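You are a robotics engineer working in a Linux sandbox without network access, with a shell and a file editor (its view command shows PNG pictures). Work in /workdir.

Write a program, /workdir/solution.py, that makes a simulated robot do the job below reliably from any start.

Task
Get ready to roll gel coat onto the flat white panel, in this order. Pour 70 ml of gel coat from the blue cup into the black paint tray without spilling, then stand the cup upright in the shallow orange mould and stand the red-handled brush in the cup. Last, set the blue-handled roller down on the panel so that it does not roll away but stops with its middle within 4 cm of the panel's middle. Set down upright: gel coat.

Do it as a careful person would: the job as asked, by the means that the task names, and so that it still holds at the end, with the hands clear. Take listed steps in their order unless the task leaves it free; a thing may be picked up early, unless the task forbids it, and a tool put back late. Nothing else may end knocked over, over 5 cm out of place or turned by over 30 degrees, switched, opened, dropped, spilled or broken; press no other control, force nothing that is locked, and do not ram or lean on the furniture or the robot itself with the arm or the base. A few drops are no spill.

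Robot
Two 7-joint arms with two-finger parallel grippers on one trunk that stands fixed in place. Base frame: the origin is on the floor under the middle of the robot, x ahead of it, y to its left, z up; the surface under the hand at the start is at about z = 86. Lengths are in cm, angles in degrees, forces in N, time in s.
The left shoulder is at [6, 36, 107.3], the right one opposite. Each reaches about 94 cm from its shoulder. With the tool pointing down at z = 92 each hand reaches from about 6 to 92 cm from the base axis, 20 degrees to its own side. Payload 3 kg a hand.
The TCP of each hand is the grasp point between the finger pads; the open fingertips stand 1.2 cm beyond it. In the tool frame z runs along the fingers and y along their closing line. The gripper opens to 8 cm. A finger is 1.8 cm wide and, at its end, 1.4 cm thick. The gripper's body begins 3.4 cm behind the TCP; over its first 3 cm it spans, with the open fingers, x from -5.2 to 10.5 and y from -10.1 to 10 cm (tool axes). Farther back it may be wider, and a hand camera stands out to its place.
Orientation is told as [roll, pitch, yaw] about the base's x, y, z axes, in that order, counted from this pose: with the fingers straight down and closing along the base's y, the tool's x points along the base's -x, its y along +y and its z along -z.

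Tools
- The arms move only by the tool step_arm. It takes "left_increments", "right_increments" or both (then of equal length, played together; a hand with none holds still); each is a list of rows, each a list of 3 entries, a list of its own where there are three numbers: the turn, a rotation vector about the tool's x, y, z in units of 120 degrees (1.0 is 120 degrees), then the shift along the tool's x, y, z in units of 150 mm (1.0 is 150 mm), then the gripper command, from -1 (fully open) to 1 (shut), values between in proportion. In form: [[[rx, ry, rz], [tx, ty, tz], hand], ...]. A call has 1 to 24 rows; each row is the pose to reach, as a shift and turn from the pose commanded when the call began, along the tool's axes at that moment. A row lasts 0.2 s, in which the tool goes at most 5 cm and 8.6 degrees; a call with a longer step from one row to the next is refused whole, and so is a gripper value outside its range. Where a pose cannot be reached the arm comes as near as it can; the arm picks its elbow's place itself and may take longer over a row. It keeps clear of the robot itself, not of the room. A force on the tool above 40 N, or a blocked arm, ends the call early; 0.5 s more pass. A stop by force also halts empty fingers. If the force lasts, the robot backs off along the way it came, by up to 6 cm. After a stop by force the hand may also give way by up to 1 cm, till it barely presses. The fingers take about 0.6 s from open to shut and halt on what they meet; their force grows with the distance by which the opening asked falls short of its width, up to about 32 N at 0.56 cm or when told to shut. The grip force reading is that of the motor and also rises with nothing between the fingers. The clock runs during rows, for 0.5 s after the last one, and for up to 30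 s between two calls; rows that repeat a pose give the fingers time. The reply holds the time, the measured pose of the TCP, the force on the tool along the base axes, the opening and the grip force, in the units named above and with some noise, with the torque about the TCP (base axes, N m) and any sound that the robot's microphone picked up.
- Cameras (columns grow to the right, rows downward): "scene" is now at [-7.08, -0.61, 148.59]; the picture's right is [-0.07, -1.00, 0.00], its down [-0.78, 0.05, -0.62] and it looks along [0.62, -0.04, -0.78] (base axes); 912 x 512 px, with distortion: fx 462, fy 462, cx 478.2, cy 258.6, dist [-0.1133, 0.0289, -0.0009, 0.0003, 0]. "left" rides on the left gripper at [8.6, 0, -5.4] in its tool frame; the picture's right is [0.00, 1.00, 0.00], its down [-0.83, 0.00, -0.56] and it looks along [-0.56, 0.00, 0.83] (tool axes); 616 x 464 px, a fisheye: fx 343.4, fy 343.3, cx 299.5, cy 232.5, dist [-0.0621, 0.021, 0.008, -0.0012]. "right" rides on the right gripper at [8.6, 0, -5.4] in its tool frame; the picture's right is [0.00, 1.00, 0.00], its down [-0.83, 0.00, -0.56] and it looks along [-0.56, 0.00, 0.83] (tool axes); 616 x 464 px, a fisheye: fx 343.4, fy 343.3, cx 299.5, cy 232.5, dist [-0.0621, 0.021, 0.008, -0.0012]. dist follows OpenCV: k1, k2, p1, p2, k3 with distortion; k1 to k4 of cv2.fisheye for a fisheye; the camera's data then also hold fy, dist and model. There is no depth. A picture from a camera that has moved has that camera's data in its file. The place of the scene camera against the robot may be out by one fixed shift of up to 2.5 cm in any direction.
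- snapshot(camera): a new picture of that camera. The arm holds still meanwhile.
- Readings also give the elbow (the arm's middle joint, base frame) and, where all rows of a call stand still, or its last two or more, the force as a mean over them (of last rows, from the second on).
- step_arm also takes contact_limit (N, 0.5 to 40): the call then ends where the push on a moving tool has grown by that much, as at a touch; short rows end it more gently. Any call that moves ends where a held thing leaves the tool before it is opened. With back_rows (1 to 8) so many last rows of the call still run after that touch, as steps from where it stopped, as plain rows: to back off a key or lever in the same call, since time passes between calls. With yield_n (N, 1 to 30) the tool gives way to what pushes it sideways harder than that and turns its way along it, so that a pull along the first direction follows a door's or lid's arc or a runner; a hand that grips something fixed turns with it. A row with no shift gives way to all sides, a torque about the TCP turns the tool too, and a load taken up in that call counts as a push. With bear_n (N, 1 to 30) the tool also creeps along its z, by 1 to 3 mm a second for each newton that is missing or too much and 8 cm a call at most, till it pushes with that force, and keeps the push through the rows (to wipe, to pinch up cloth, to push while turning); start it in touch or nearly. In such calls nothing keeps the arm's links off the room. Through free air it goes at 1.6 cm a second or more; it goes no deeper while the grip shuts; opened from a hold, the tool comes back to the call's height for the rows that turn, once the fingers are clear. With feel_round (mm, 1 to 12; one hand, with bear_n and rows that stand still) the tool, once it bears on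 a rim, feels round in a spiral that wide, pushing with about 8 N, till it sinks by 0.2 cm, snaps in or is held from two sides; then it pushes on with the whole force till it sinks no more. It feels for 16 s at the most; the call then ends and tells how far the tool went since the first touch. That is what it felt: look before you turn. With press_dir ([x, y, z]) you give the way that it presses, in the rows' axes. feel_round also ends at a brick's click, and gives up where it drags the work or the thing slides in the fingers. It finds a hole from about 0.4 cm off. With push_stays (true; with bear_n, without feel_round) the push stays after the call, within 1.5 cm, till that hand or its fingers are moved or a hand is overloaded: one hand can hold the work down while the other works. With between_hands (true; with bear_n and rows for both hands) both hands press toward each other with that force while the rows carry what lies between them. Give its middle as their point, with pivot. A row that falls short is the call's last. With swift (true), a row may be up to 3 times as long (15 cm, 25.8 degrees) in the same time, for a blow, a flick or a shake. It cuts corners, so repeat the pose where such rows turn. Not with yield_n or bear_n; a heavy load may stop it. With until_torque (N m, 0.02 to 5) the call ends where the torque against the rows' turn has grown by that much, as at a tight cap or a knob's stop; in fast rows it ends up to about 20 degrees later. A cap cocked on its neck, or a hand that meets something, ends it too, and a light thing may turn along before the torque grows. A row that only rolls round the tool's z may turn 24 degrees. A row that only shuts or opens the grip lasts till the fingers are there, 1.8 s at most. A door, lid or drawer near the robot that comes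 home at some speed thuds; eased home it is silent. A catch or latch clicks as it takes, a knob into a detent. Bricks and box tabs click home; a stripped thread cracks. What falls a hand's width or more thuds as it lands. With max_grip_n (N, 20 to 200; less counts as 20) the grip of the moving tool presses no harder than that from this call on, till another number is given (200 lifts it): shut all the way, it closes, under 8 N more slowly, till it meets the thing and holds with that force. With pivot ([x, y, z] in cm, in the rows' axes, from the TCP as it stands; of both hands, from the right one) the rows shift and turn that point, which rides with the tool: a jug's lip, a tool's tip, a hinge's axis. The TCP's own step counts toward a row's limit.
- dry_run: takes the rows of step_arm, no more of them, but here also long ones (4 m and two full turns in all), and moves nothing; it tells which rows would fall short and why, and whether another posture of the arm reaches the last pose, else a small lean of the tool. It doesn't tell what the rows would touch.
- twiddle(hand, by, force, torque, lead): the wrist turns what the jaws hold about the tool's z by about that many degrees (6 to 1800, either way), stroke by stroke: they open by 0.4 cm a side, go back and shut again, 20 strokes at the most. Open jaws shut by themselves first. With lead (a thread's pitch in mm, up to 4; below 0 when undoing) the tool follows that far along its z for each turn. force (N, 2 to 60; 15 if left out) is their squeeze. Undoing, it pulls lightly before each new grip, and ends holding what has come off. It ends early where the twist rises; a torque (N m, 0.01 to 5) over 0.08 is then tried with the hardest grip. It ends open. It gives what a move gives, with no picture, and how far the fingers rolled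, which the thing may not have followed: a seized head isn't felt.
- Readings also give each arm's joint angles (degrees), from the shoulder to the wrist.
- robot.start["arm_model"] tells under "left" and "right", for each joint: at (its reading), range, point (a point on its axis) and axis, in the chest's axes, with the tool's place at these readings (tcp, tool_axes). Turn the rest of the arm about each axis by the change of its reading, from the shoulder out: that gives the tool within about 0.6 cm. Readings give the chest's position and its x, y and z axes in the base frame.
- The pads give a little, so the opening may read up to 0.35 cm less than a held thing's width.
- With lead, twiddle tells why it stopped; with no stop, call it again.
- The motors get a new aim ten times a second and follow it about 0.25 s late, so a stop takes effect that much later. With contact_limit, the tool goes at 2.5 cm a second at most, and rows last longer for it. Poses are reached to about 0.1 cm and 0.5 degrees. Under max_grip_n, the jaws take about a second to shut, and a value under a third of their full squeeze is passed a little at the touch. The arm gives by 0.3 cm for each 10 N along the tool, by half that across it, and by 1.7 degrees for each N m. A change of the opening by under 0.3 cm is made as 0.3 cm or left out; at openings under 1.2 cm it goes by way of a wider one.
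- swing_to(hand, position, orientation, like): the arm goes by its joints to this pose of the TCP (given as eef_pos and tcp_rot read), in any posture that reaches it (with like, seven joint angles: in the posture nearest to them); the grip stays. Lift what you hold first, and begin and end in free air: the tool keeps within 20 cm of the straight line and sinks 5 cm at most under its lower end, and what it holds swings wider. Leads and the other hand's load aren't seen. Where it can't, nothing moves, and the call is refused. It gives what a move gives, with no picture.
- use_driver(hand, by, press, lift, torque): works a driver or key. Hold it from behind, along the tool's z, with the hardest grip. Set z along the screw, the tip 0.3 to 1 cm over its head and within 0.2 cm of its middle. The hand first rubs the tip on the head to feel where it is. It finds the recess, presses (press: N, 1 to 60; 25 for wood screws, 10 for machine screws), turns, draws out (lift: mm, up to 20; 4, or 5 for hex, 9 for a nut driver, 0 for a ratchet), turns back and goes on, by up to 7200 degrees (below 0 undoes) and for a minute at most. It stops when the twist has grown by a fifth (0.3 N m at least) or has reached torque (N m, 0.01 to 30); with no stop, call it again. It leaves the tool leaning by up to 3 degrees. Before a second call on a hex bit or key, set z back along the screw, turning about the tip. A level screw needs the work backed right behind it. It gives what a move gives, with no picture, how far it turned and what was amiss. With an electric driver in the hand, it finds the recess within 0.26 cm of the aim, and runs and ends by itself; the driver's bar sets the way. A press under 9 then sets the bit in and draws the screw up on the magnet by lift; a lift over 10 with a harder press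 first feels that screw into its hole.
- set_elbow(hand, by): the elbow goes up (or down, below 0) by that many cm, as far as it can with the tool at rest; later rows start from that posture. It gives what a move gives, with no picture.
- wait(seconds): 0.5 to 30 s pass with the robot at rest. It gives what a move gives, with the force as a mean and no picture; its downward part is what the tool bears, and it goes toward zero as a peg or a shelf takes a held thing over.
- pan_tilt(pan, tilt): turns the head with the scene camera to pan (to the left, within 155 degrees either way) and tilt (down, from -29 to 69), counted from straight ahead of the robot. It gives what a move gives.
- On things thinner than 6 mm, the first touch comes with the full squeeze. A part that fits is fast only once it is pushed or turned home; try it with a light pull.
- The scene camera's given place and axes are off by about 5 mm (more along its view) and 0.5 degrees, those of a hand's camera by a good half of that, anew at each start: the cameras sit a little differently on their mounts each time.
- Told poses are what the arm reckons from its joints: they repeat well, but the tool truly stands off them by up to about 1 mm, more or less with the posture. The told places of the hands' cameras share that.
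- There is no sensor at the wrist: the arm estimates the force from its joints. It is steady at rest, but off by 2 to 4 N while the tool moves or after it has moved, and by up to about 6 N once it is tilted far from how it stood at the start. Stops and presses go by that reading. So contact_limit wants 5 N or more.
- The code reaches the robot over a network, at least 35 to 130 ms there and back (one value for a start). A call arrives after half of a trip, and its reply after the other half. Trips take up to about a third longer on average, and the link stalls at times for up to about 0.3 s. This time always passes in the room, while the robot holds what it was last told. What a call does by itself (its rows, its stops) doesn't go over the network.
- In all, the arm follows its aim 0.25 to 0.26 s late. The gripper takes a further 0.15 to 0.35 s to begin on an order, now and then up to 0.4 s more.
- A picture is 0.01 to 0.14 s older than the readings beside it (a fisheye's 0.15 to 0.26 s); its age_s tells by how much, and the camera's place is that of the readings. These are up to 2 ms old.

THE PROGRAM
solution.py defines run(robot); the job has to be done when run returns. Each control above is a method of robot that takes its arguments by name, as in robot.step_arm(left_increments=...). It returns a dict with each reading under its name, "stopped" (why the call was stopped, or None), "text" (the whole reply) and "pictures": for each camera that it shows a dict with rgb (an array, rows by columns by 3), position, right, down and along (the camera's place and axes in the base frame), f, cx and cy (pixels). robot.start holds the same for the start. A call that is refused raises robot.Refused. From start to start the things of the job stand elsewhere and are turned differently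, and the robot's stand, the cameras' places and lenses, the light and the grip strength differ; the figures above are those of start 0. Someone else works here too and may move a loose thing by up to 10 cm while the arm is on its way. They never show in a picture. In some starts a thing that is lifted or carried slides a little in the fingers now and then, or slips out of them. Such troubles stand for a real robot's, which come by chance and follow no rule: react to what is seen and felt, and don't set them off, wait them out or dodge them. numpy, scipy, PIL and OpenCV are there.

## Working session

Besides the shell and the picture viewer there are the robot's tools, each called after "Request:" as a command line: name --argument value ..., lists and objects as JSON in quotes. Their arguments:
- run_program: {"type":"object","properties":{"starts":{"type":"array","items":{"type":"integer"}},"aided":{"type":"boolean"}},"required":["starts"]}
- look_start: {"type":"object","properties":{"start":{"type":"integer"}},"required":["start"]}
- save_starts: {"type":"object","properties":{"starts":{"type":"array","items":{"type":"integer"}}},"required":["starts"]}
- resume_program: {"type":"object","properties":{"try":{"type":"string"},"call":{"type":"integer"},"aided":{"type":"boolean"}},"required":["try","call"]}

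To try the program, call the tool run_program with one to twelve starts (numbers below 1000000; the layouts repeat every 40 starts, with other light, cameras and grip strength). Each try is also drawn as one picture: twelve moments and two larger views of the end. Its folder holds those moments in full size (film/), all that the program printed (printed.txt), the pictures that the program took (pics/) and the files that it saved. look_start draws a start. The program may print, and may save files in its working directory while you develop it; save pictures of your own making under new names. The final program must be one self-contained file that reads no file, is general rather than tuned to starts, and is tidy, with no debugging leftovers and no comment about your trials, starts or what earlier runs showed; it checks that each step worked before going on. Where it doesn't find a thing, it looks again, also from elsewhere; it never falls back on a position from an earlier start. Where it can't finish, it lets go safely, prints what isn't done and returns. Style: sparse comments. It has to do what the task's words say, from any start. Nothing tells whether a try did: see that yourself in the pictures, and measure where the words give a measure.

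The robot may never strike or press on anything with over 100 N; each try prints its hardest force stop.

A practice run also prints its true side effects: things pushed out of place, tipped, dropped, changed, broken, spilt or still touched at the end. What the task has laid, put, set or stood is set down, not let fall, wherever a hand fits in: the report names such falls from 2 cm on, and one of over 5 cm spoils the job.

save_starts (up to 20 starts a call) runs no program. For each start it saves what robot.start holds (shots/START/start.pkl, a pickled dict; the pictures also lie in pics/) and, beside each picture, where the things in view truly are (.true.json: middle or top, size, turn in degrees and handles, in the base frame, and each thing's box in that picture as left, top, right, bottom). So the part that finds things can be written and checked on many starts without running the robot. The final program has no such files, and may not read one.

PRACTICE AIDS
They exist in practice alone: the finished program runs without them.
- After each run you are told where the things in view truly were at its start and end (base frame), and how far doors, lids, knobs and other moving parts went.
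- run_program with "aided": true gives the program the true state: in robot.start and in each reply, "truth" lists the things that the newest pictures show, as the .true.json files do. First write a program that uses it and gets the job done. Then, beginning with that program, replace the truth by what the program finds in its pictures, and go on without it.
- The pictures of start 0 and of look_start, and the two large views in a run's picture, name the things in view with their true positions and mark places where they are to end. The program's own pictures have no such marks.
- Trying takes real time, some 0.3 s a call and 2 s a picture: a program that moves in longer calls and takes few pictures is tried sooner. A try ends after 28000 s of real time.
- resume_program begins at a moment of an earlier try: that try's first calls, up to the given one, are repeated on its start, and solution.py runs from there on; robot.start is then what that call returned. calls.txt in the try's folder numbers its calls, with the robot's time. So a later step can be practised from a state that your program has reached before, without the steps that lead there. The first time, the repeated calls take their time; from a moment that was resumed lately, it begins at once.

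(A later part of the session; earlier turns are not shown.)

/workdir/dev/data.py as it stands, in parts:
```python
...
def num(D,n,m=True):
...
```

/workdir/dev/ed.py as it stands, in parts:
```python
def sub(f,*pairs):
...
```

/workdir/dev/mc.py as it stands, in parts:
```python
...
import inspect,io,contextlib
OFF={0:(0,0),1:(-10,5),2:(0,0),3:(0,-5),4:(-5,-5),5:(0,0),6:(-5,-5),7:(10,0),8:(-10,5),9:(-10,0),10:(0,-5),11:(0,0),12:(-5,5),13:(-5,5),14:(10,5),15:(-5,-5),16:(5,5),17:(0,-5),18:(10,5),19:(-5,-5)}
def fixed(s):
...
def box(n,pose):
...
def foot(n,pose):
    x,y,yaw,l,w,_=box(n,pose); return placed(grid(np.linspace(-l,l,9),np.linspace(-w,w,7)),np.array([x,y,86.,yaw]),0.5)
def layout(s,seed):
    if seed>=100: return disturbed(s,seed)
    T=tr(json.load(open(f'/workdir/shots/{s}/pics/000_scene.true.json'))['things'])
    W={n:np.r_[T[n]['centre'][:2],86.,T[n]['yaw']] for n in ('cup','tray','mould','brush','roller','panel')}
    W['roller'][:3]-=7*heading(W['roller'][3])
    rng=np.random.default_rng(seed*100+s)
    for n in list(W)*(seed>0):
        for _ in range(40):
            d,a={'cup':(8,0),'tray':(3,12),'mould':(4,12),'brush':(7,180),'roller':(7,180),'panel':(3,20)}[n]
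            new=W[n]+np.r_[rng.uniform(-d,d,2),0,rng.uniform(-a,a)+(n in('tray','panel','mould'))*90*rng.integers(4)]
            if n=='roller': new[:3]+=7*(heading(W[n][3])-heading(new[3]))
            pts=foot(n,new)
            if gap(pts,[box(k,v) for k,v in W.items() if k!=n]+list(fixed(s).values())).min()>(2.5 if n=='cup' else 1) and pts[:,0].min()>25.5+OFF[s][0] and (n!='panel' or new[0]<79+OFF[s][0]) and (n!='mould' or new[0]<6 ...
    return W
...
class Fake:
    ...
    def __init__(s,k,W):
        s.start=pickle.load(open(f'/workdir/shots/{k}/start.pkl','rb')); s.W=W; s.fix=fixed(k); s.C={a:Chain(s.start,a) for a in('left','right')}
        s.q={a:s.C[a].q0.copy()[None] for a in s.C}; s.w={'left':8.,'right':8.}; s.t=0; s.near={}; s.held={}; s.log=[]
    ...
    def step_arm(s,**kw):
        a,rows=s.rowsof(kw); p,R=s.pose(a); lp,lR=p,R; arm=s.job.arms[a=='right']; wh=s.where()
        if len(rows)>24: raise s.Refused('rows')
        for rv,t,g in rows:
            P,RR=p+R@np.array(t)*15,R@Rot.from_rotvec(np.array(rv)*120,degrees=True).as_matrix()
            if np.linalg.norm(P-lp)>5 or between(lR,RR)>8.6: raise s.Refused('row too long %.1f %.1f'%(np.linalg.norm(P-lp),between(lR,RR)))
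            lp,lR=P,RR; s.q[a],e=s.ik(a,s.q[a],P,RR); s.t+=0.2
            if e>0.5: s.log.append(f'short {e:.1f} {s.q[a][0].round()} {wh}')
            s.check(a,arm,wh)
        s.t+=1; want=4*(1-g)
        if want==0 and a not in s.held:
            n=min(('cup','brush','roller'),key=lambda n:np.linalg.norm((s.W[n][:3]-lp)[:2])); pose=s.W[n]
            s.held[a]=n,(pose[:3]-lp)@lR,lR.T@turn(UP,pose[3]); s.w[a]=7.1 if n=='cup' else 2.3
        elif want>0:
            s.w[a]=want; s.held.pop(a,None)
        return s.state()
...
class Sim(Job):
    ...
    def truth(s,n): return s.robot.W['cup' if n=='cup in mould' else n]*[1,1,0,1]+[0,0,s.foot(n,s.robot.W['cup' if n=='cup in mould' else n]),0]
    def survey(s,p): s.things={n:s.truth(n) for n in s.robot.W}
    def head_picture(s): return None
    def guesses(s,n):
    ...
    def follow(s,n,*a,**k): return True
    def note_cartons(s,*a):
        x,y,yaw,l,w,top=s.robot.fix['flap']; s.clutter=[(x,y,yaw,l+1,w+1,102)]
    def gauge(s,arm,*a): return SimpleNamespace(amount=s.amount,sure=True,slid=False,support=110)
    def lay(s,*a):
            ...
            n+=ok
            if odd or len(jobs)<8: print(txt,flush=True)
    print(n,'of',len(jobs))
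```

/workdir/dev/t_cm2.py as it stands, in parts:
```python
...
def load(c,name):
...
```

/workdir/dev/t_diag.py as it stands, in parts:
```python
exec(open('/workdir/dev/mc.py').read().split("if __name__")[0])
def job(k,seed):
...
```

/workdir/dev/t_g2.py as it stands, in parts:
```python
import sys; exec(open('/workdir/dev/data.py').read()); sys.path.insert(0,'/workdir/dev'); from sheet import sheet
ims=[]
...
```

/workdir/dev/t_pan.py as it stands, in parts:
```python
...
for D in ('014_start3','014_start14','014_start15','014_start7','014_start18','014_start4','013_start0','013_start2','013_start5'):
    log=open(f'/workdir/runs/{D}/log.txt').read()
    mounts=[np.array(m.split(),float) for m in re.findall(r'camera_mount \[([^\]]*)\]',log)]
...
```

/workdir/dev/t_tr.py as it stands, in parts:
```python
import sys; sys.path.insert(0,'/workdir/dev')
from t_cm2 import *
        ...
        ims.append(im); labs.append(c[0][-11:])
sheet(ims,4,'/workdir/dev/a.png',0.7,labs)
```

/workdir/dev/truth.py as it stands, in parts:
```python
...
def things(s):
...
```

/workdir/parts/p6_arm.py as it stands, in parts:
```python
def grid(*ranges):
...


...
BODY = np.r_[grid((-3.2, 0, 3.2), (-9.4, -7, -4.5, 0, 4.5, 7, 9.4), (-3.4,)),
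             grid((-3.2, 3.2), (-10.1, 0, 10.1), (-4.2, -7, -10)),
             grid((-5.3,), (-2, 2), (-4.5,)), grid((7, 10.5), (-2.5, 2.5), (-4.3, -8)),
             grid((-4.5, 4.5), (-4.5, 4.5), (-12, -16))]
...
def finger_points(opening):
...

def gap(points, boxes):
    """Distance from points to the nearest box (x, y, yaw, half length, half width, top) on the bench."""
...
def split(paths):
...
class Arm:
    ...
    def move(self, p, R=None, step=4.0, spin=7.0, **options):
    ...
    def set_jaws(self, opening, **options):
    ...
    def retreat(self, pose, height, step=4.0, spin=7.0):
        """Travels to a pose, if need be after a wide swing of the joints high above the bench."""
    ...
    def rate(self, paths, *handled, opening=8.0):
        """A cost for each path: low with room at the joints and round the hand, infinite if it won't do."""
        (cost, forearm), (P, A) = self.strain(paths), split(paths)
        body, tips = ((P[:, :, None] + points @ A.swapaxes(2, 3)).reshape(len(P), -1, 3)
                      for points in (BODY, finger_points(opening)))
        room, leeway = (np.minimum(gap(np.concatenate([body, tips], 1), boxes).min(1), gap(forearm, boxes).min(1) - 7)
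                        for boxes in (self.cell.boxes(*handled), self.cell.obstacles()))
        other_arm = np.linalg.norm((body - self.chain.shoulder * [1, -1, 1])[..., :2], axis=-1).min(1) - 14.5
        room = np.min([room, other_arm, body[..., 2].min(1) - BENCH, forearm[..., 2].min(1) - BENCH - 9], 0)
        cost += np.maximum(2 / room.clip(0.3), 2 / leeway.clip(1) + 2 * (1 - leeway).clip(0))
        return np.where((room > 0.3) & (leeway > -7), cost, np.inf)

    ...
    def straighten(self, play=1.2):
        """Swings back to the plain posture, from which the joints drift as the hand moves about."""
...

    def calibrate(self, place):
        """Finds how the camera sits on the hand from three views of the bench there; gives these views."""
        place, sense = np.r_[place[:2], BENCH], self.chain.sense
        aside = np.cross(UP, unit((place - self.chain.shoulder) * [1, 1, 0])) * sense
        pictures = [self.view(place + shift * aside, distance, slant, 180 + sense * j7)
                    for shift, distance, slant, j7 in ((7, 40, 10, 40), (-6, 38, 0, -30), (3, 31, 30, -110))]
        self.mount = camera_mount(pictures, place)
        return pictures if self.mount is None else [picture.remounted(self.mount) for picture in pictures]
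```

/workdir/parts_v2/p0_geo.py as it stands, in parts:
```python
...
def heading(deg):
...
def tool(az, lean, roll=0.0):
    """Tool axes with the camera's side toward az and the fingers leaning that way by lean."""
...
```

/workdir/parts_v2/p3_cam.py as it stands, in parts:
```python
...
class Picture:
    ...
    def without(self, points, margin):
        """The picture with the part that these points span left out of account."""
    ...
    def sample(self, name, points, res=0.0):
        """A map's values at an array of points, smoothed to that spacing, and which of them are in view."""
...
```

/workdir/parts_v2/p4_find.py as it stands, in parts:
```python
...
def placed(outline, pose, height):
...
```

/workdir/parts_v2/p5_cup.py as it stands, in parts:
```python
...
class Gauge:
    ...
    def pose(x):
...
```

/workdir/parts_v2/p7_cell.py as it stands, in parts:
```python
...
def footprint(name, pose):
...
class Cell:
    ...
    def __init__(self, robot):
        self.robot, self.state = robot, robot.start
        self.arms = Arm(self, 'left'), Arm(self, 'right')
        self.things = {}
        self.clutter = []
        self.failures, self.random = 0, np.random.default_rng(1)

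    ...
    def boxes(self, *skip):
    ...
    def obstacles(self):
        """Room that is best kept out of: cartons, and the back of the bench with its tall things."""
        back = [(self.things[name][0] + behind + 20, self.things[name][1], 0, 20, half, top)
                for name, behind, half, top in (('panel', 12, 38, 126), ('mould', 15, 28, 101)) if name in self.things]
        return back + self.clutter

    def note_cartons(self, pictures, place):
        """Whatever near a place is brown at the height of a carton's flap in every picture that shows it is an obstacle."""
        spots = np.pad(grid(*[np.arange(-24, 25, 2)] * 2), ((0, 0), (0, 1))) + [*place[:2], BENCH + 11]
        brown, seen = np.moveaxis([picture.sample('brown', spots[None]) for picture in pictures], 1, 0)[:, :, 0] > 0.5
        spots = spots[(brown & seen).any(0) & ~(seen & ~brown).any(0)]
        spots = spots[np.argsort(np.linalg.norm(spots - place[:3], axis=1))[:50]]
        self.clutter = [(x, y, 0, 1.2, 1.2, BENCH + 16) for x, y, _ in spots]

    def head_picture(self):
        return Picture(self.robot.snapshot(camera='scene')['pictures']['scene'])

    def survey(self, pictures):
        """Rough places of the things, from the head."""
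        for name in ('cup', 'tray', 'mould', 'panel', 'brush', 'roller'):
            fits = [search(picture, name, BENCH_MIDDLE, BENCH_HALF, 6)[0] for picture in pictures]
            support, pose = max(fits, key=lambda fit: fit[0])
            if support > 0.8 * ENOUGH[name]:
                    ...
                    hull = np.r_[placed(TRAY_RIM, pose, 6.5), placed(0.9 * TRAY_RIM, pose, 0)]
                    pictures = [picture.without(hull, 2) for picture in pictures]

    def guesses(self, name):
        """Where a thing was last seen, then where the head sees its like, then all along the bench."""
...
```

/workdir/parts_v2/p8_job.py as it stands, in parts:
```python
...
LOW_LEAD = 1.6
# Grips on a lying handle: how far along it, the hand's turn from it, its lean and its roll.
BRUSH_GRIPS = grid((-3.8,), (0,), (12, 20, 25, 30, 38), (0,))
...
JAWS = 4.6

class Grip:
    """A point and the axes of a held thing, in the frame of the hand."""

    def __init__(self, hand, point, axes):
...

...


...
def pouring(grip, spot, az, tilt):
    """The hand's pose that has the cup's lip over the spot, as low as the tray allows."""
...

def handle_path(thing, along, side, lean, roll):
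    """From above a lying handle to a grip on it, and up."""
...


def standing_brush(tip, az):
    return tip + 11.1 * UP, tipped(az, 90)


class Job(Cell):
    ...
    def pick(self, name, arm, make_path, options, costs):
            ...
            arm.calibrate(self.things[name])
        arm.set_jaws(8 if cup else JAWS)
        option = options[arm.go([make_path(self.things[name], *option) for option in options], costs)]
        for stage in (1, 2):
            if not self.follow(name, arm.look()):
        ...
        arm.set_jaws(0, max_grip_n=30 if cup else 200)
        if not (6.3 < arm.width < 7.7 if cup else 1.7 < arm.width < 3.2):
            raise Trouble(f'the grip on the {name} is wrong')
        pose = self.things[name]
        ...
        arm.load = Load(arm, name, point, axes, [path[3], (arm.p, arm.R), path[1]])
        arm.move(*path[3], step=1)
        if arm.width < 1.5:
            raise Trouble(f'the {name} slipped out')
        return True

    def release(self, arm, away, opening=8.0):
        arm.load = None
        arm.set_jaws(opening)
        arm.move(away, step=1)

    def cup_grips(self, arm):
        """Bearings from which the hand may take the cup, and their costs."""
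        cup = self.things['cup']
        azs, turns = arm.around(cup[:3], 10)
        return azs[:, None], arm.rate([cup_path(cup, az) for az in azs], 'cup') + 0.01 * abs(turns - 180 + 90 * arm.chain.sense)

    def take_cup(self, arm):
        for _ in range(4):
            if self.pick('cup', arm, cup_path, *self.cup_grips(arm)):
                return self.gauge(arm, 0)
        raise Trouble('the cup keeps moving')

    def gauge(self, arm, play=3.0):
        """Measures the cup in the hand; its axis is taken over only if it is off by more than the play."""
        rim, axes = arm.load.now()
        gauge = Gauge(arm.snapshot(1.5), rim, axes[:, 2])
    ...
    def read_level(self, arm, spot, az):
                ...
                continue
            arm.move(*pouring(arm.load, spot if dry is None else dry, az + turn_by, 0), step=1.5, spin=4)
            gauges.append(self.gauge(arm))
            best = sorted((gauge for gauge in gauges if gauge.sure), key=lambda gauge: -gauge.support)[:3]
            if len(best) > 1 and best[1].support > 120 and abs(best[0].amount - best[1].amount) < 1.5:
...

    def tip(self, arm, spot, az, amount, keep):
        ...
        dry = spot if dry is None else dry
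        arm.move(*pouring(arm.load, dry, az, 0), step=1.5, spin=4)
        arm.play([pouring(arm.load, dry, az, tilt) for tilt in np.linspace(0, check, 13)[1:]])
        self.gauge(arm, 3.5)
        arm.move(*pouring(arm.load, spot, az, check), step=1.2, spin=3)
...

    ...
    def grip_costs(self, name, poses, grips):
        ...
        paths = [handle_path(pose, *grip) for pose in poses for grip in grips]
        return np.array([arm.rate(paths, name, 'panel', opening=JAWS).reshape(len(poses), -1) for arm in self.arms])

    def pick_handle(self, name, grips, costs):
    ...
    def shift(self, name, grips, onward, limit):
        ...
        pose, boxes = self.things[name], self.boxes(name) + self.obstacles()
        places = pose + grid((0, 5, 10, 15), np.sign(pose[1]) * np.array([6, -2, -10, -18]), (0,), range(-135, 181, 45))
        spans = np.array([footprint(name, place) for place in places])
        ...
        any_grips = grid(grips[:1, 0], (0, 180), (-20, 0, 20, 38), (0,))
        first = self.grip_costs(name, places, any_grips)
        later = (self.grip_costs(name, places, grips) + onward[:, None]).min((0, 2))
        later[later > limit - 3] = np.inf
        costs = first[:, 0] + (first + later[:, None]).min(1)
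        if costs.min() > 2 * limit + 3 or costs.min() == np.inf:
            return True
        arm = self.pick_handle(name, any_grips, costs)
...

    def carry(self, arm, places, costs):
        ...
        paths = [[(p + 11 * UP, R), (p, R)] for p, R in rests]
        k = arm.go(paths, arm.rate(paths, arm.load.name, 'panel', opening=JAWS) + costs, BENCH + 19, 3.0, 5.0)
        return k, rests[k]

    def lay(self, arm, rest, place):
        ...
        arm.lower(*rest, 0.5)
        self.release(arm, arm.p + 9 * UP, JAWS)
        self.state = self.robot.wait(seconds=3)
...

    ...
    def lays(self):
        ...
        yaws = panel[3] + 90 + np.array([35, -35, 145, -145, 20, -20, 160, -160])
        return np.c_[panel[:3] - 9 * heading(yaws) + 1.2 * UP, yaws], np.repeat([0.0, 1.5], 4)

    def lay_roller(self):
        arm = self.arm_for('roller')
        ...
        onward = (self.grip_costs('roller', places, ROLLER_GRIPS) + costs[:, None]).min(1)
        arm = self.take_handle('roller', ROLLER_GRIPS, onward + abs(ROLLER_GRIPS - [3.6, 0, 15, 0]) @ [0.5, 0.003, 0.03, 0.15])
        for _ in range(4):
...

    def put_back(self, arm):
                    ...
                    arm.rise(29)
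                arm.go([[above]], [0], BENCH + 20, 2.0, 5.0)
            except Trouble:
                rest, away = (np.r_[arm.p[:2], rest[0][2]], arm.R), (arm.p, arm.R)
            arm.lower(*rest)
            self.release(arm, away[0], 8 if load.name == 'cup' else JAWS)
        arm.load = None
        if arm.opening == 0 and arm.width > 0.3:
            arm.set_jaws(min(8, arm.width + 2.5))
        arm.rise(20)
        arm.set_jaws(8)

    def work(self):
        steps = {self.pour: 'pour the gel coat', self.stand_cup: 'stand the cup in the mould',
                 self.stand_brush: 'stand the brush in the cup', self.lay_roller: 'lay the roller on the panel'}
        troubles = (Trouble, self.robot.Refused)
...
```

```bash
cd /workdir; cat > dev/t_flap.py <<'E'
exec(open('/workdir/dev/data.py').read())
import sys; sys.path.insert(0,'/workdir/dev')
ims=[]
for D in sys.argv[1:]:
    L=open(f'/workdir/runs/{D}/log.txt').read().split('\n')
    i=[k for k,l in enumerate(L) if 'note_cartons' in l][0]
    snaps=[l for l in L[:i] if ' snap ' in l]
    n=4 if 'calibrate' in snaps[-2] else 2
    pics=[num(D,l.split(' snap ')[1].split()[0]) for l in snaps[-n:]]
    l=[l for l in L[:i] if 'spot roller' in l][-1]; pose=np.array(l.split('spot roller [')[1].split(']')[0].split(),float)
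    place=pose[:3]+7*heading(pose[3])
    spots = np.pad(grid(*[np.arange(-28, 29, 2)] * 2), ((0, 0), (0, 1))) + [*place[:2], BENCH + 11]
    brown, seen = np.moveaxis([picture.sample('brown', spots[None]) for picture in pics], 1, 0)[:, :, 0] > 0.5
    m=((brown & seen).any(0) & ~(seen & ~brown).any(0)).reshape(29,29).astype(np.uint8)
    solid=m & cv2.dilate(cv2.erode(m,np.ones((3,3),np.uint8)),np.ones((5,5),np.uint8))
    im=np.zeros((29,29,3),np.uint8); im[...]=(seen.sum(0).reshape(29,29,1)>0)*60+(seen.sum(0).reshape(29,29,1)>1)*40; im[m>0]=(0,0,255); im[solid>0]=(0,160,255)
    im=cv2.resize(im,None,fx=8,fy=8,interpolation=cv2.INTER_NEAREST)
    for q in footprint('roller',pose): cv2.circle(im,(int((q[1]-place[1]+29)*4),int((q[0]-place[0]+29)*4)),2,(255,200,0),-1)
    im=np.ascontiguousarray(im[::-1,::-1]); cv2.putText(im,D,(3,14),0,0.5,(0,255,0)); ims.append(cv2.copyMakeBorder(im,2,2,2,2,0))
while len(ims)%6: ims.append(ims[0]*0)
cv2.imwrite('/workdir/dev/a.png',np.concatenate([np.concatenate(ims[i:i+6],1) for i in range(0,len(ims),6)]))
E
python dev/t_flap.py 015_start10 015_start11 015_start12 015_start13 015_start16 015_start6 015_start8 015_start9 017_start44 017_start50 020_start17 020_start19 020_start49 020_start9 022_start20 022_start22 022_start24
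```

```text
(no output)
```

View /workdir/dev/a.png

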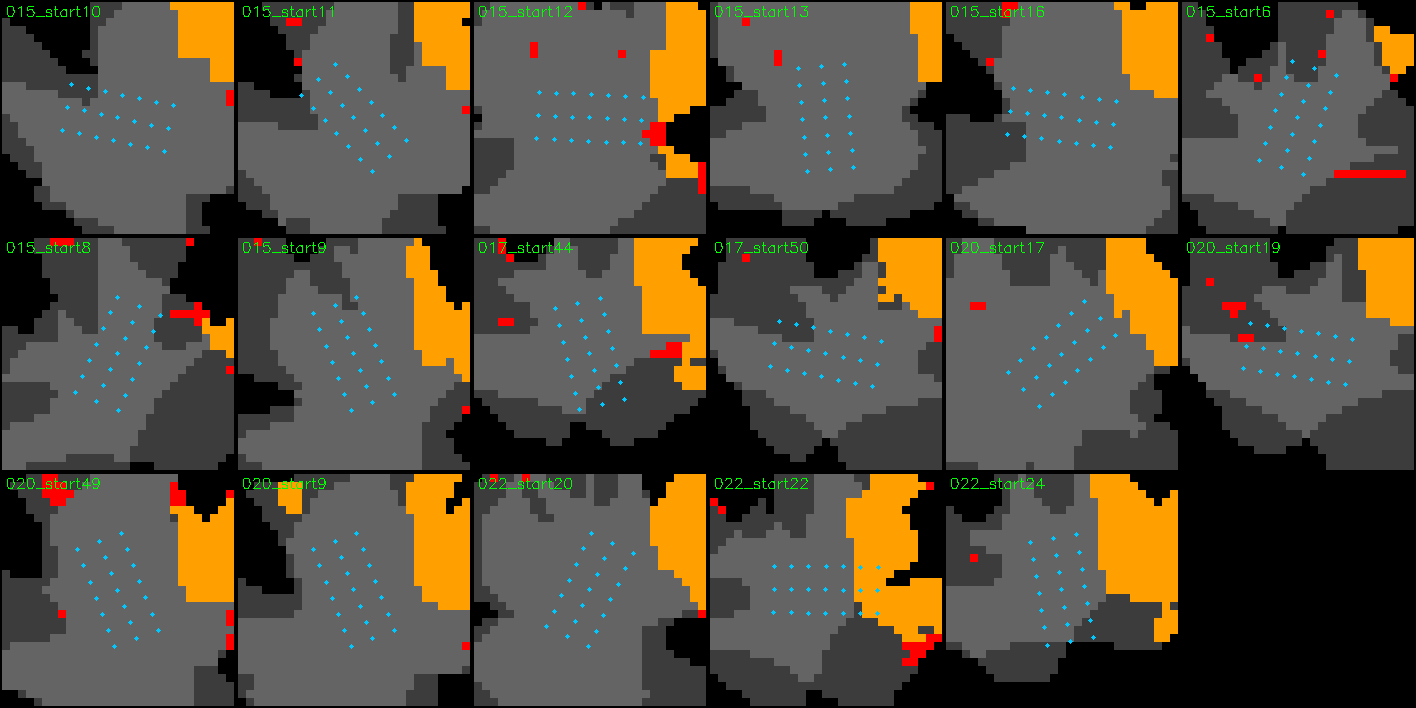

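```bash
cd /workdir; python - <<'E'
import sys; sys.path.insert(0,'/workdir/dev')
from ed import sub
sub('p7_cell.py',
"""        self.clutter = []
""","""        self.cartons, self.front = [], 0.0
""",
"        return back + self.clutter\n","        return back + self.cartons[:50]\n",
('''        spots = np.pad(grid(*[np.arange(-24, 25, 2)]''','''    def head_picture'''),
'''        spots = np.pad(grid(*[np.arange(-30, 31, 2)] * 2), ((0, 0), (0, 1))) + [*place[:2], BENCH + 11]
        brown, seen = np.moveaxis([picture.sample('brown', spots.reshape(31, 31, 3)) for picture in pictures], 1, 0) > 0.5
        found = ((brown & seen).any(0) & ~(seen & ~brown).any(0)).astype(np.uint8)
        spots = spots[(found & cv2.dilate(cv2.erode(found, None), None, iterations=2)).ravel() > 0]
        spots = spots[np.argsort(np.linalg.norm(spots - place[:3], axis=1))]
        self.cartons = [(x, y, 0, 1.2, 1.2, BENCH + 16) for x, y, _ in spots]

''',
"""                    pictures = [picture.without(hull, 2) for picture in pictures]
""","""                    pictures = [picture.without(hull, 2) for picture in pictures]
        self.front = min((footprint(*thing)[:, 0].min() for thing in self.things.items()), default=0.0)
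""")
sub('p8_job.py',
('# Grips on a lying handle','\n\nclass Grip'),
'''# Grips on a lying handle: how far along it, the hand's turn from it, its lean, its roll, and the handle's width there.
BRUSH_GRIPS = grid((-3.8,), (0,), (12, 20, 25, 30, 38), (0,), (2.3,))
ROLLER_GRIPS = grid((3.6, 1), (0, 180), (-15, 0, 15, 30), (0, -10, 10), (2.3,))
# Where else they may be taken just to lay them handier.
HOLDS = {'brush': ((-3.8, 2.3), (3.3, 5.1)), 'roller': ((3.6, 2.3), (1, 2.3), (-2, 2.3))}
# How much wider than a handle the jaws open.
SLACK = 2.3
''',
('def handle_path','def standing_brush'),
'''def handle_path(thing, along, side, lean, roll, width):
    """From above a lying handle to a grip on it, and up."""
    R = tool(thing[3] + side, lean, roll)
    p = thing[:3] + along * heading(thing[3]) + (0.15 - (finger_points(width + SLACK) @ R.T)[:, 2].min()) * UP
    return [(p + height * UP, R) for height in (14, 3, 0, 4.5)]


''',
('''        arm.set_jaws(8 if cup else JAWS)''','''        for stage in (1, 2):'''),
'''        arm.set_jaws(8)
        option = options[arm.go([make_path(self.things[name], *option) for option in options], costs)]
        if not cup:
            arm.set_jaws(option[4] + SLACK)
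''',
"        if not (6.3 < arm.width < 7.7 if cup else 1.7 < arm.width < 3.2):\n",
"        if abs(arm.width - (7 if cup else option[4] + 0.1)) > 0.75:\n",
('''        arm.move(*path[3], step=1)''','''    def cup_grips'''),
'''        arm.move(*path[3], step=1)
        if not cup:
            self.draw_out(arm, footprint(name, pose))
        return True

    def draw_out(self, arm, span):
        """Moves a thing that has just been raised sideways till no carton's flap is over it or near."""
        cartons = np.reshape(self.cartons, (-1, 6))
        shifts = np.array([0 * UP] + [far * heading(az) for far in (4, 8, 12, 16) for az in range(0, 360, 30)])
        room = np.linalg.norm((span + shifts[:, None])[:, :, None, :2] - cartons[:, :2], axis=-1).min((1, 2), initial=9)
        if room[0] > 5:
            return
        paths = [[(arm.p + share * shift, arm.R) for share in (0.3, 0.65, 1)] for shift in shifts]
        clear = gap(span + shifts[:, None] + 3 * UP, self.boxes(arm.load.name)).min(1)
        costs = arm.rate(paths, arm.load.name, opening=arm.width) + 0.15 * np.linalg.norm(shifts, axis=1)
        shift = shifts[(costs + 3 * (7 - room).clip(0) + 20 * (1 - clear).clip(0)).argmin()]
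        arm.load.back = [(p + shift, R) for p, R in arm.load.back]
        arm.move(arm.p + shift, step=1.5)

    def release(self, arm, away, opening=8.0):
        arm.load = None
        arm.set_jaws(min(opening, 8))
        arm.move(away, step=1)

''',
"""            arm.move(*pouring(arm.load, spot if dry is None else dry, az + turn_by, 0), step=1.5, spin=4)
""","""            arm.move(*pouring(arm.load, spot if dry is None else dry, az + turn_by, 0), step=1.5, spin=4)
            arm.straighten()
""",
"""        arm.move(*pouring(arm.load, dry, az, 0), step=1.5, spin=4)
""","""        arm.move(*pouring(arm.load, dry, az, 0), step=1.5, spin=4)
        arm.straighten()
""",
"""        return np.array([arm.rate(paths, name, 'panel', opening=JAWS).reshape(len(poses), -1) for arm in self.arms])
""","""        opening = grips[:, 4].max() + SLACK
        return np.array([arm.rate(paths, name, 'panel', opening=opening).reshape(len(poses), -1) for arm in self.arms])
""",
('''        places = pose + grid((0, 5, 10, 15)''','''        first = self.grip_costs'''),
'''        places = pose + grid((0, 6, 12, 19), np.sign(pose[1]) * np.array([6, -2, -10, -18]), (0,), range(-135, 181, 45))
        spans = np.array([footprint(name, place) for place in places])
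        places = np.r_[[pose], places[(gap(spans, boxes).min(1) > 2) & (spans[..., 0].min(1) > self.front)]]
        any_grips = np.concatenate([grid((at,), (0, 180), (-20, 0, 20, 38), (0,), (width,)) for at, width in HOLDS[name]])
''',
"""        costs = first[:, 0] + (first + later[:, None]).min(1)
        if costs.min() > 2 * limit + 3 or costs.min() == np.inf:
""","""        costs = first[:, 0] + (first + later[:, None]).min(1) + 0.2 * abs(any_grips[:, 0] - grips[0, 0])
        if costs.min() > 2 * limit + 3 or costs.min() == np.inf:
""",
"arm.rate(paths, arm.load.name, 'panel', opening=JAWS) + costs","arm.rate(paths, arm.load.name, 'panel', opening=arm.width + SLACK) + costs",
"self.release(arm, arm.p + 9 * UP, JAWS)","self.release(arm, arm.p + 9 * UP, arm.width + SLACK)",
('''        return np.c_[panel[:3] - 9 * heading(yaws)''','''    def lay_roller'''),
'''        places = np.c_[panel[:3] - 9 * heading(yaws) + 1.2 * UP, yaws]
        spans = np.array([placed(np.concatenate(HULLS['roller'])[:, :2], place, 1) for place in places])
        room = gap(spans, self.boxes('roller', 'panel')).min(1)
        return places, np.repeat([0.0, 1.5], 4) + 2 * (2.5 - room).clip(0)

''',
"abs(ROLLER_GRIPS - [3.6, 0, 15, 0]) @ [0.5, 0.003, 0.03, 0.15])","abs(ROLLER_GRIPS[:, :4] - [3.6, 0, 15, 0]) @ [0.5, 0.003, 0.03, 0.15])",
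"                arm.go([[above]], [0], BENCH + 20, 2.0, 5.0)\n","                arm.retreat(above, BENCH + 20, 2.0, 5.0)\n",
"self.release(arm, away[0], 8 if load.name == 'cup' else JAWS)","self.release(arm, away[0], arm.width + SLACK)",
"arm.set_jaws(min(8, arm.width + 2.5))","arm.set_jaws(min(8, arm.width + SLACK))",
)
E
grep -n "JAWS\|clutter" parts/*.py dev/tail.py dev/mc.py; grep -h "follow brush\|follow roller" -A4 runs/022_start2*/log.txt | grep "set_jaws<pick" | cut -c1-200 | head; grep -h "set_jaws<pick" runs/02*/log.txt | awk '{for(i=1;i<=NF;i++) if($i=="w") print $(i+1)}' | sort -n | uniq -c | tr '\n' ' '
```

```text
dev/tail.py:101:_trace(Cell, 'note_cartons', lambda o, s, *a: [len(s.clutter), [c[:2] for c in s.clutter[:2]]])
dev/mc.py:125:        x,y,yaw,l,w,top=s.robot.fix['flap']; s.clutter=[(x,y,yaw,l+1,w+1,102)]
[ 319.6 #185]    step_arm l 6 play<set_jaws<pick<pick_handle [51.   37.19 87.64] [-26  16  26 128 -13  63  -1] F [-0.2  0.3 -0.4] w 2.27 
[ 414.7 #243]    step_arm r 6 play<set_jaws<pick<pick_handle [ 55.11 -40.97  88.15] [ -6   8   4 148  27   7  -5] F [ 0.6 -0.4  2.4] w 2.32 
[ 484.9 #280]    step_arm r 6 play<set_jaws<pick<pick_handle [ 55.51 -41.06  88.17] [ -2   8   0 148  29   8  -8] F [-1.4  0.9  3.9] w 2.32 
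[ 314.1 #183]    step_arm r 6 play<set_jaws<pick<pick_handle [26.95 19.48 87.62] [  73   21   -7  131  -39    5 -127] F [1.7 0.8 0.7] w 2.25 
[ 403.5 #234]    step_arm r 6 play<set_jaws<pick<pick_handle [ 51.02 -57.86  87.53] [  0  16 -29 131  30  46  39] F [-1.8  0.4 -1.6] w 2.3 
[ 231.6 #143]    step_arm l 6 play<set_jaws<pick<pick_handle [27.37 28.71 87.63] [ -4 -22  47 171 -13  53 -36] F [-1.1 -1.1  0.6] w 2.43 
[ 368.0 #222]    step_arm r 6 play<set_jaws<pick<pick_handle [29.41 23.35 87.46] [ 55  36  18  97 -20  60 -22] F [-0.3  0.1  0.2] w 2.28 
[ 450.8 #272]    step_arm r 6 play<set_jaws<pick<pick_handle [ 49.19 -48.35  87.95] [  18    4  -32  149  -18   24 -188] F [ 0.2 -1.5  3.3] w 2.34 
      1 2.25       4 2.26       1 2.27       1 2.28       2 2.29       2 2.3       4 2.32       2 2.34       1 2.35       1 2.43       1 4.55       2 4.56       1 4.58       5 4.59       2 4.6      11 4.61       1 7.08       1 7.1       2 7.13       1 7.17       1 7.18       1 7.22       1 7.25       1 7.26       1 7.95       1 7.97       1 7.99       5 8.0       1 8.01 
```

```bash
cd /workdir; python - <<'E'
import sys; sys.path.insert(0,'/workdir/dev')
from ed import sub
sub('p8_job.py',
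"(spans[..., 0].min(1) > self.front)]]","(spans[..., 0].min(1) > max(self.front + 2, pose[0] - 3))]]",
"        opening = grips[:, 4].max() + SLACK\n","        opening = np.tile(grips[:, 4] + SLACK, len(poses))\n")
sub('p6_arm.py',
"""        body, tips = ((P[:, :, None] + points @ A.swapaxes(2, 3)).reshape(len(P), -1, 3)
                      for points in (BODY, finger_points(opening)))
""","""        fingers = np.array([[finger_points(wide)] for wide in np.atleast_1d(opening)])
        body, tips = ((P[:, :, None] + points @ A.swapaxes(2, 3)).reshape(len(P), -1, 3) for points in (BODY, fingers))
""")
sub('/workdir/dev/tail.py',"[len(s.clutter), [c[:2] for c in s.clutter[:2]]]","[len(s.cartons), np.array(s.cartons[:2])[..., :2].tolist() if s.cartons else '']")
sub('/workdir/dev/mc.py',
"19:(-5,-5)}","19:(-5,-5),20:(10,5),21:(-5,0),22:(-10,-5),23:(-10,0),24:(-10,5)}",
"""    def note_cartons(s,*a):
        x,y,yaw,l,w,top=s.robot.fix['flap']; s.clutter=[(x,y,yaw,l+1,w+1,102)]
""","""    def note_cartons(s,p,place):
        spots=np.pad(grid(*[np.arange(-30,31,2)]*2),((0,0),(0,1)))+[*place[:2],90]
        spots=spots[gap(spots,[s.robot.fix['flap']])<0.5]; spots=spots[np.argsort(np.linalg.norm(spots-place[:3],axis=1))]
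        s.cartons=[(x,y,0,1.2,1.2,102) for x,y,_ in spots]
    def draw_out(s,arm,span):
        p=arm.p; Job.draw_out(s,arm,span)
        if np.linalg.norm(arm.p-p)>1: s.robot.near['draw']=(arm.p-p).round()[:2].tolist()
""",
"    def survey(s,p): s.things={n:s.truth(n) for n in s.robot.W}\n",
"    def survey(s,p): s.things={n:s.truth(n) for n in s.robot.W}; s.front=27+s.robot.off[0]\n",
"s.W=W; s.fix=fixed(k);","s.W=W; s.off=OFF[k]; s.fix=fixed(k);",
"s.w[a]=7.1 if n=='cup' else 2.3","s.w[a]=7.1 if n=='cup' else 5.1 if n=='brush' and (lp-pose[:3])@heading(pose[3])>0 else 2.3",
"def layout(s,seed):\n","""def layout(s,seed):
    if seed>=200:
        W=layout(s,0); rng=np.random.default_rng(seed*100+s)
        for _ in range(60):
            new=W['brush']+np.r_[0,rng.uniform(-8,8),0,rng.uniform(-45,45)]; new[0]=26.5+OFF[s][0]+rng.uniform(2.5,8)
            if (s,seed)==(22,200): new=np.array([21,24.9,86,15.])
            if gap(foot('brush',new),[box(k,v) for k,v in W.items() if k not in('brush','cup')]).min()>0.5 and gap(foot('brush',new),[box('cup',W['cup'])]).min()>2: W['brush']=new; break
        return W
""")
E
dev/build.sh; time python dev/mc.py "[(k,0) for k in range(25)]+[(22,200)]"
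```

```text
1513 solution.py
 0/0 ok   t=379  {('body', 'brush'): (0.2, 'pick<stand_brush'), 'draw': [4.0, 7.0]} 
 2/0 ok   t=367  {'draw': [-4.0, 7.0]} 
 3/0 ok   t=391  {'draw': [-4.0, 7.0]} 
 5/0 ok   t=401  {'draw': [-0.0, 8.0]} 
 8/0 ok   t=416  {'draw': [-3.0, -2.0]} 3
12/0 ok   t=376  {'draw': [4.0, 7.0]} 
15/0 ok   t=387  {('body', 'fan'): (-1.2, 'go<view<lay_roller'), 'draw': [6.0, 10.0]} 
17/0 ok   t=385  {'draw': [-2.0, 3.0]} 
20/0 ok   t=385  {'draw': [-8.0, 0.0]} 
21/0 ok   t=388  {'draw': [-7.0, 4.0]} 
22/0 ok   t=401  {('link', 'flap'): (-1.2, 'pick<lay_roller'), 'draw': [14.0, 8.0]} 
23/0 ok   t=396  {'draw': [10.0, 6.0]} 
24/0 ok   t=436  {('shift', 'brush'): 'right', ('tips', 'flap'): (-0.3, 'pick<lay_roller'), ('body', 'flap'): (-3.9, 'pick<lay_roller'), ('link', 'flap'): (-1.1, 'pick<lay_roller'), 'draw': [6.0, 10.0]} 
22/200 ok   t=493 ['stand_brush: the right arm has no way there @stand_brush>take_handle>shift>pick_handle>pick>go'] {('body', 'brush'): (0.2, 'pick<shift<stand_brush'), ('shift', 'brush'): 'right', ('link', 'flap'): (-1.2, 'pick<lay_roller'), 'draw': [14.0, 8.0]} ['dry short 3/12 [ 75.   6.  -0. 103.  -1.  74. -11.] go<view<pick<shift<stand_brush', 'dry short 2/13 [ 75.   5.  -1. 103.  -1.  74. -17.] go<view<pick<shift<stand_brush']
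      cu(26,6,-63) tr(36,-26,-64) mo(55,16,-94) br(21,25,15) ro(52,-54,-90) pa(67,-23,0)
26 of 26
real	2m25.107s
user	4m33.468s
sys	0m2.262s
```

```bash
cd /workdir; sed -i "s/if odd or len(jobs)<8/if odd and ('FAIL' in txt or '@' in txt or re.search(r\"'(body|link|tips|load)'\",txt)) or len(jobs)<8/" dev/mc.py; time python dev/mc.py "[(k,s) for k in range(25) for s in (201,202)]" | cut -c1-420
```

```text
 0/201 FAIL t=476 ['stand_brush: the right arm has no way there @stand_brush>take_handle>pick_handle>pick>go', 'stand_brush: the right arm has no way there @stand_brush>go'] {('shift', 'brush'): 'right'} ['dry short 8/14 [ 70.  26.   2.  80.  -6.  85. -23.] go<pick<stand_brush', 'dry short 0/16 [ 64.  47.  13.  57. -14.  89. -20.] go<stand_brush']
      cu(51,17,160) tr(46,-5,173) mo(59,35,177) br(32,30,-84) ro(51,-46,-26) pa(76,-2,165)
 0/202 FAIL t=448 ['stand_brush: the right arm has no way there @stand_brush>take_handle>pick_handle>pick>go', 'stand_brush: the right arm has no way there @stand_brush>go']  ['dry short 9/15 [ 70.  25.   1.  80.  -4.  86. -16.] go<pick<stand_brush', 'dry short 2/15 [ 62.  32.  13.  62. -10.  99. -14.] go<stand_brush']
      cu(51,17,160) tr(46,-5,173) mo(59,35,177) br(32,29,-93) ro(51,-46,-26) pa(76,-2,165)
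 1/201 ok   t=446 ['stand_brush: the right arm has no way there @stand_brush>take_handle>pick_handle>pick>go'] {('body', 'brush'): (0.2, 'pick<stand_brush')} ['dry short 4/15 [ 73.   9.  -1.  99.  -2.  80. -12.] go<view<pick<stand_brush', 'dry short 4/13 [ 73.   8.  -1. 100.  -1.  79. -11.] go<view<pick<stand_brush']
      cu(35,15,-90) tr(40,-10,-90) mo(56,30,80) br(22,27,-177) ro(35,-50,72) pa(66,-7,-177)
 1/202 ok   t=377  {('body', 'brush'): (0.2, 'pick<stand_brush')} 
 5/201 ok   t=493 ['stand_brush: the right arm fell short @stand_brush>go>play'] {'draw': [-0.0, 8.0]} ['short 2.3 [ 63.  52.   9.  26.  -1. 127.  14.] go<stand_brush', 'short 4.6 [ 63.  52.  10.  26.  -2. 127.  14.] go<stand_brush']
      cu(48,16,-62) tr(50,-15,-90) mo(58,40,176) br(29,23,-124) ro(46,-56,27) pa(78,-24,1)
 6/202 FAIL t=410 ['stand_brush: the right arm has no way there @stand_brush>take_handle>pick_handle>pick>go', 'stand_brush: the right arm fell short @stand_brush>take_handle>pick_handle>pick>go>play']  ['dry short 3/20 [ 77.  -1.  -2. 123. -35.  48. -98.] go<pick<stand_brush', 'short 0.6 [ 70.  64. -19.  20.  27. 134.  16.] go<pick<stand_brush']
      cu(42,4,86) tr(37,-20,173) mo(54,25,-2) br(25,21,-128) ro(27,-46,-18) pa(66,-24,-170)
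 8/201 FAIL t=302 ['stand_brush: the left arm has no way there @stand_brush>take_handle>pick_handle>pick>go', 'stand_brush: the left arm has no way there @stand_brush>take_handle>pick_handle>pick>go']  []
      cu(38,16,77) tr(42,-8,96) mo(56,35,-90) br(23,38,100) ro(30,-37,-24) pa(67,-15,176)
 8/202 ok   t=533 ['stand_brush: the right arm has no way there @stand_brush>take_handle>pick_handle>pick>go', 'stand_brush: the right arm has no way there @stand_brush>take_handle>pick_handle>pick>go'] {('shift', 'brush'): 'right', ('body', 'fan'): (-2.0, 'go<view<lay_roller'), 'draw': [-3.0, -2.0]} ['dry short 6/18 [58. 15. 16. 96. -4. 84.  0.] go<pick<stand_brush', 'dry short 13/18 [44. 38. 31. 72. 20. 77. 82.] go
      cu(38,16,77) tr(42,-8,96) mo(56,35,-90) br(24,40,162) ro(30,-37,-24) pa(67,-15,176)
 9/201 FAIL t=357 ['stand_brush: the left arm has no way there @stand_brush>take_handle>pick_handle>pick>go', 'stand_brush: the left arm has no way there @stand_brush>take_handle>pick_handle>pick>go']  []
      cu(46,9,-5) tr(32,-15,7) mo(56,30,-90) br(21,33,89) ro(40,-50,21) pa(61,-18,172)
 9/202 ok   t=445  {('body', 'brush'): (0.2, 'pick<stand_brush')} 
12/201 ok   t=459  {('body', 'brush'): (0.2, 'pick<shift<stand_brush'), ('shift', 'brush'): 'left', 'draw': [4.0, 7.0]} 
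12/202 FAIL t=287 ['stand_brush: the left arm has no way there @stand_brush>take_handle>pick_handle>pick>go', 'stand_brush: the left arm has no way there @stand_brush>take_handle>pick_handle>pick>go']  []
      cu(61,19,-59) tr(42,-13,-179) mo(58,41,-89) br(26,38,106) ro(64,-34,-93) pa(74,-5,2)
13/201 ok   t=365  {('body', 'brush'): (0.2, 'pick<stand_brush')} 
13/202 ok   t=370  {('body', 'brush'): (0.2, 'pick<stand_brush')} 
15/201 ok   t=426  {('body', 'fan'): (-1.1, 'pick<lay_roller'), 'draw': [6.0, 10.0]} 5
15/202 ok   t=386  {('body', 'fan'): (-1.2, 'go<view<lay_roller'), 'draw': [6.0, 10.0]} 
19/201 ok   t=379  {('body', 'brush'): (0.2, 'pick<stand_brush')} 
19/202 FAIL t=294 ['stand_brush: the left arm has no way there @stand_brush>take_handle>pick_handle>pick>go', 'stand_brush: the left arm has no way there @stand_brush>take_handle>pick_handle>pick>go']  []
      cu(43,8,-42) tr(39,-18,173) mo(62,18,85) br(27,30,-107) ro(38,-59,81) pa(69,-23,-179)
21/201 ok   t=517 ['stand_brush: the right arm fell short @stand_brush>go>play'] {'draw': [-7.0, 4.0]} ['dry short 14/17 [163. -71. -97.  84. -80.  17.  11.] go<stand_brush', 'dry short 1/17 [62. 53.  2. 29. 23. 98. 91.] go<stand_brush']
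      cu(43,18,12) tr(40,-11,3) mo(62,30,-90) br(29,37,156) ro(57,-41,-112) pa(73,2,170)
21/202 ok   t=422  {('body', 'brush'): (0.2, 'pick<stand_brush'), 'draw': [-7.0, 4.0]} 1
22/201 ok   t=379  {('body', 'brush'): (0.2, 'pick<stand_brush'), ('link', 'flap'): (-1.2, 'pick<lay_roller'), 'draw': [14.0, 8.0]} 
22/202 FAIL t=306 ['stand_brush: the left arm has no way there @stand_brush>take_handle>pick_handle>pick>go', 'stand_brush: the left arm has no way there @stand_brush>take_handle>pick_handle>pick>go']  []
      cu(26,6,-63) tr(36,-26,-64) mo(55,16,-94) br(22,25,52) ro(52,-54,-90) pa(67,-23,0)
23/202 FAIL t=324 ['stand_brush: the right arm has no way there @stand_brush>take_handle>pick_handle>pick>go', 'stand_brush: the right arm has no way there @stand_brush>take_handle>pick_handle>pick>go']  ['dry short 6/18 [ 64.  17.  12.  92. -11.  90. -19.] go<pick<stand_brush', 'dry short 7/18 [ 63.  17.  11.  92.  -7.  90. -12.] go<pick<stand_brush']
      cu(54,10,-13) tr(30,-12,-93) mo(56,30,-90) br(24,28,-149) ro(41,-40,-52) pa(60,-9,-80)
24/201 FAIL t=464 ['stand_brush: the right arm has no way there @stand_brush>take_handle>shift>pick_handle>pick>go', 'stand_brush: the right arm has no way there @stand_brush>take_handle>shift>carry>go']  ['dry short 6/14 [ 76.  -8.   2. 122. -11.  63. -97.] go<view<pick<shift<stand_brush', 'dry short 4/12 [ 72.   4.   2. 105.  -0.  77.  -2.] go<view<pick<shift<stand_brush']
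      cu(39,22,-67) tr(40,-10,-90) mo(53,42,90) br(20,21,-97) ro(52,-48,-171) pa(66,-5,170)
24/202 ok   t=458  {('body', 'brush'): (0.2, 'pick<shift<stand_brush'), ('shift', 'brush'): 'left', ('tips', 'flap'): (-0.3, 'pick<lay_roller'), ('body', 'flap'): (-3.9, 'pick<lay_roller'), ('link', 'flap'): (-1.1, 'pick<lay_roller'), 'draw': [6.0, 10.0]} 
40 of 50
real	5m13.981s
user	10m14.865s
sys	0m2.542s
```

Request:
run_program --starts '[22,24]' --aided true

```text
start 22: the program ran to its end; ended at 450 s after 281 calls; force stops 0; side effects: none; picture: runs/026_start22/film.png
truly, at the start (base frame, cm): gel coat cup middle [25.5, 5.8, 91.0], turned -63.0 degrees; paint tray middle [36.3, -25.6, 89.2], turned -64.0 degrees; mould top [55.0, 16.5, 86.6], turned -94.0 degrees; laminating brush middle [29.3, 22.6, 86.8], turned 52.0 degrees; resin roller middle [51.5, -61.5, 87.2], turned -90.0 degrees; fibreglass panel middle [67.0, -23.0, 86.6], turned 0.0 degrees; hatch mould middle [55.0, 16.5, 87.3], turned -94.0 degrees; mixing cup middle [76.5, 24.0, 91.0], turned -90.0 degrees; catalyst pump middle [97.4, 25.0, 113.1], slid to -0.0 (shut 0.0, open 1.3); fume fan vanes middle [88.4, -12.1, 112.5], turned to 0.0 degrees (shut 0.0, open 180.0); mixing cup middle [74.5, 34.0, 91.0], turned -90.0 degrees
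truly, at the end (base frame, cm): gel coat cup middle [55.1, 16.5, 91.6], turned -46.0 degrees; paint tray middle [36.3, -25.6, 89.2], turned -64.0 degrees; mould top [55.0, 16.5, 86.6], turned -94.0 degrees; laminating brush middle [55.2, 16.8, 98.0], turned 77.0 degrees; resin roller middle [66.0, -23.7, 88.3], turned 70.0 degrees; fibreglass panel middle [67.0, -23.0, 86.6], turned 0.0 degrees; vice jaw middle [20.0, 82.0, 93.0], slid to 0.0 (shut 0.0, open 8.0); left carton flap middle [59.1, -75.0, 99.0], turned to 200.2 degrees (shut 0.0, open 190.0); front carton flap middle [37.0, -100.3, 97.9], turned to 214.2 degrees (shut 0.0, open 190.0)
truly, parts that move: catalyst pump slides from 0 (shut) to 13 (open) mm: -0 at the start, -0 to -0 on the way, -0 at the end; fume fan vanes turns from 0 (shut) to 180 (open) degrees: 0 at the start, 0 to 0 on the way, 0 at the end; vent cock turns from 0 (shut) to 90 (open) degrees: 0 at the start, 0 to 0 on the way, 0 at the end; pump switch turns from 0 (shut) to 90 (open) degrees: 0 at the start, 0 to 0 on the way, 0 at the end; vacuum pot lid turns from 0 (shut) to 98 (open) degrees: -0 at the start, -0 to -0 on the way, -0 at the end; left carton flap turns from 0 (shut) to 190 (open) degrees: 200.2 at the start, 200.2 to 200.2 on the way, 200.2 at the end; roller drum turns from 0 (shut) to 360 (open) degrees: 0.9 at the start, 0.3 to 31.8 on the way, 31.8 at the end; front carton flap turns from 0 (shut) to 190 (open) degrees: 214.2 at the start, 214.2 to 214.2 on the way, 214.2 at the end
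Poured 69 ml.
All done.

start 24: the program ran to its end; ended at 539 s after 327 calls; force stops 0; side effects: none; picture: runs/026_start24/film.png
truly, at the start (base frame, cm): gel coat cup middle [38.7, 22.0, 91.0], turned -67.0 degrees; paint tray middle [40.0, -10.0, 89.2], turned -90.0 degrees; mould top [53.3, 42.3, 86.6], turned 90.0 degrees; laminating brush middle [27.8, 24.6, 86.8], turned -82.0 degrees; resin roller middle [45.4, -49.3, 87.2], turned -171.0 degrees; fibreglass panel middle [65.9, -5.2, 86.6], turned 170.0 degrees; hatch mould middle [53.3, 42.3, 87.3], turned 90.0 degrees; fume fan vanes middle [88.5, -2.1, 112.5], turned to 0.0 degrees (shut 0.0, open 180.0); mixing cup middle [76.5, 34.0, 91.0], turned -90.0 degrees; mixing cup middle [74.5, 44.0, 91.0], turned -90.0 degrees; resin jug middle [73.3, 58.0, 93.2], turned 100.0 degrees; catalyst pump middle [97.4, 35.0, 113.1], slid to -0.0 (shut 0.0, open 1.3)
truly, at the end (base frame, cm): gel coat cup middle [53.4, 42.3, 91.6], turned -88.0 degrees; paint tray middle [40.0, -10.0, 89.2], turned -90.0 degrees; mould top [53.3, 42.3, 86.6], turned 90.0 degrees; laminating brush middle [53.4, 42.5, 98.0], turned 89.0 degrees; resin roller middle [64.6, -6.4, 88.4], turned 58.0 degrees; fibreglass panel middle [65.9, -5.2, 86.6], turned 170.0 degrees; front carton flap middle [37.0, -90.3, 97.9], turned to 214.2 degrees (shut 0.0, open 190.0); left carton flap middle [59.1, -65.0, 99.0], turned to 200.2 degrees (shut 0.0, open 190.0); wiring bag middle [58.4, -82.2, 96.7]; rubber mallet middle [33.0, -79.7, 88.6], turned -94.0 degrees; wiring bag middle [58.3, -82.2, 92.8], turned -89.0 degrees
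truly, parts that move: fume fan vanes turns from 0 (shut) to 180 (open) degrees: 0 at the start, 0 to 0 on the way, 0 at the end; catalyst pump slides from 0 (shut) to 13 (open) mm: -0 at the start, -0 to -0 on the way, -0 at the end; left carton flap turns from 0 (shut) to 190 (open) degrees: 200.2 at the start, 200.2 to 200.2 on the way, 200.2 at the end; roller drum turns from 0 (shut) to 360 (open) degrees: 0.9 at the start, 0.9 to 9.5 on the way, 6 at the end; front carton flap turns from 0 (shut) to 190 (open) degrees: 214.2 at the start, 214.2 to 214.2 on the way, 214.2 at the end; vent cock turns from 0 (shut) to 90 (open) degrees: 0 at the start, 0 to 0 on the way, 0 at the end; resin scale tare button slides from 0 (shut) to 2 (open) mm: -0 at the start, -0 to -0 on the way, -0 at the end; fume fan speed dial turns from 0 (shut) to 120 (open) degrees: 0 at the start, 0 to 0 on the way, 0 at the end
Poured 72 ml.
All done.
```

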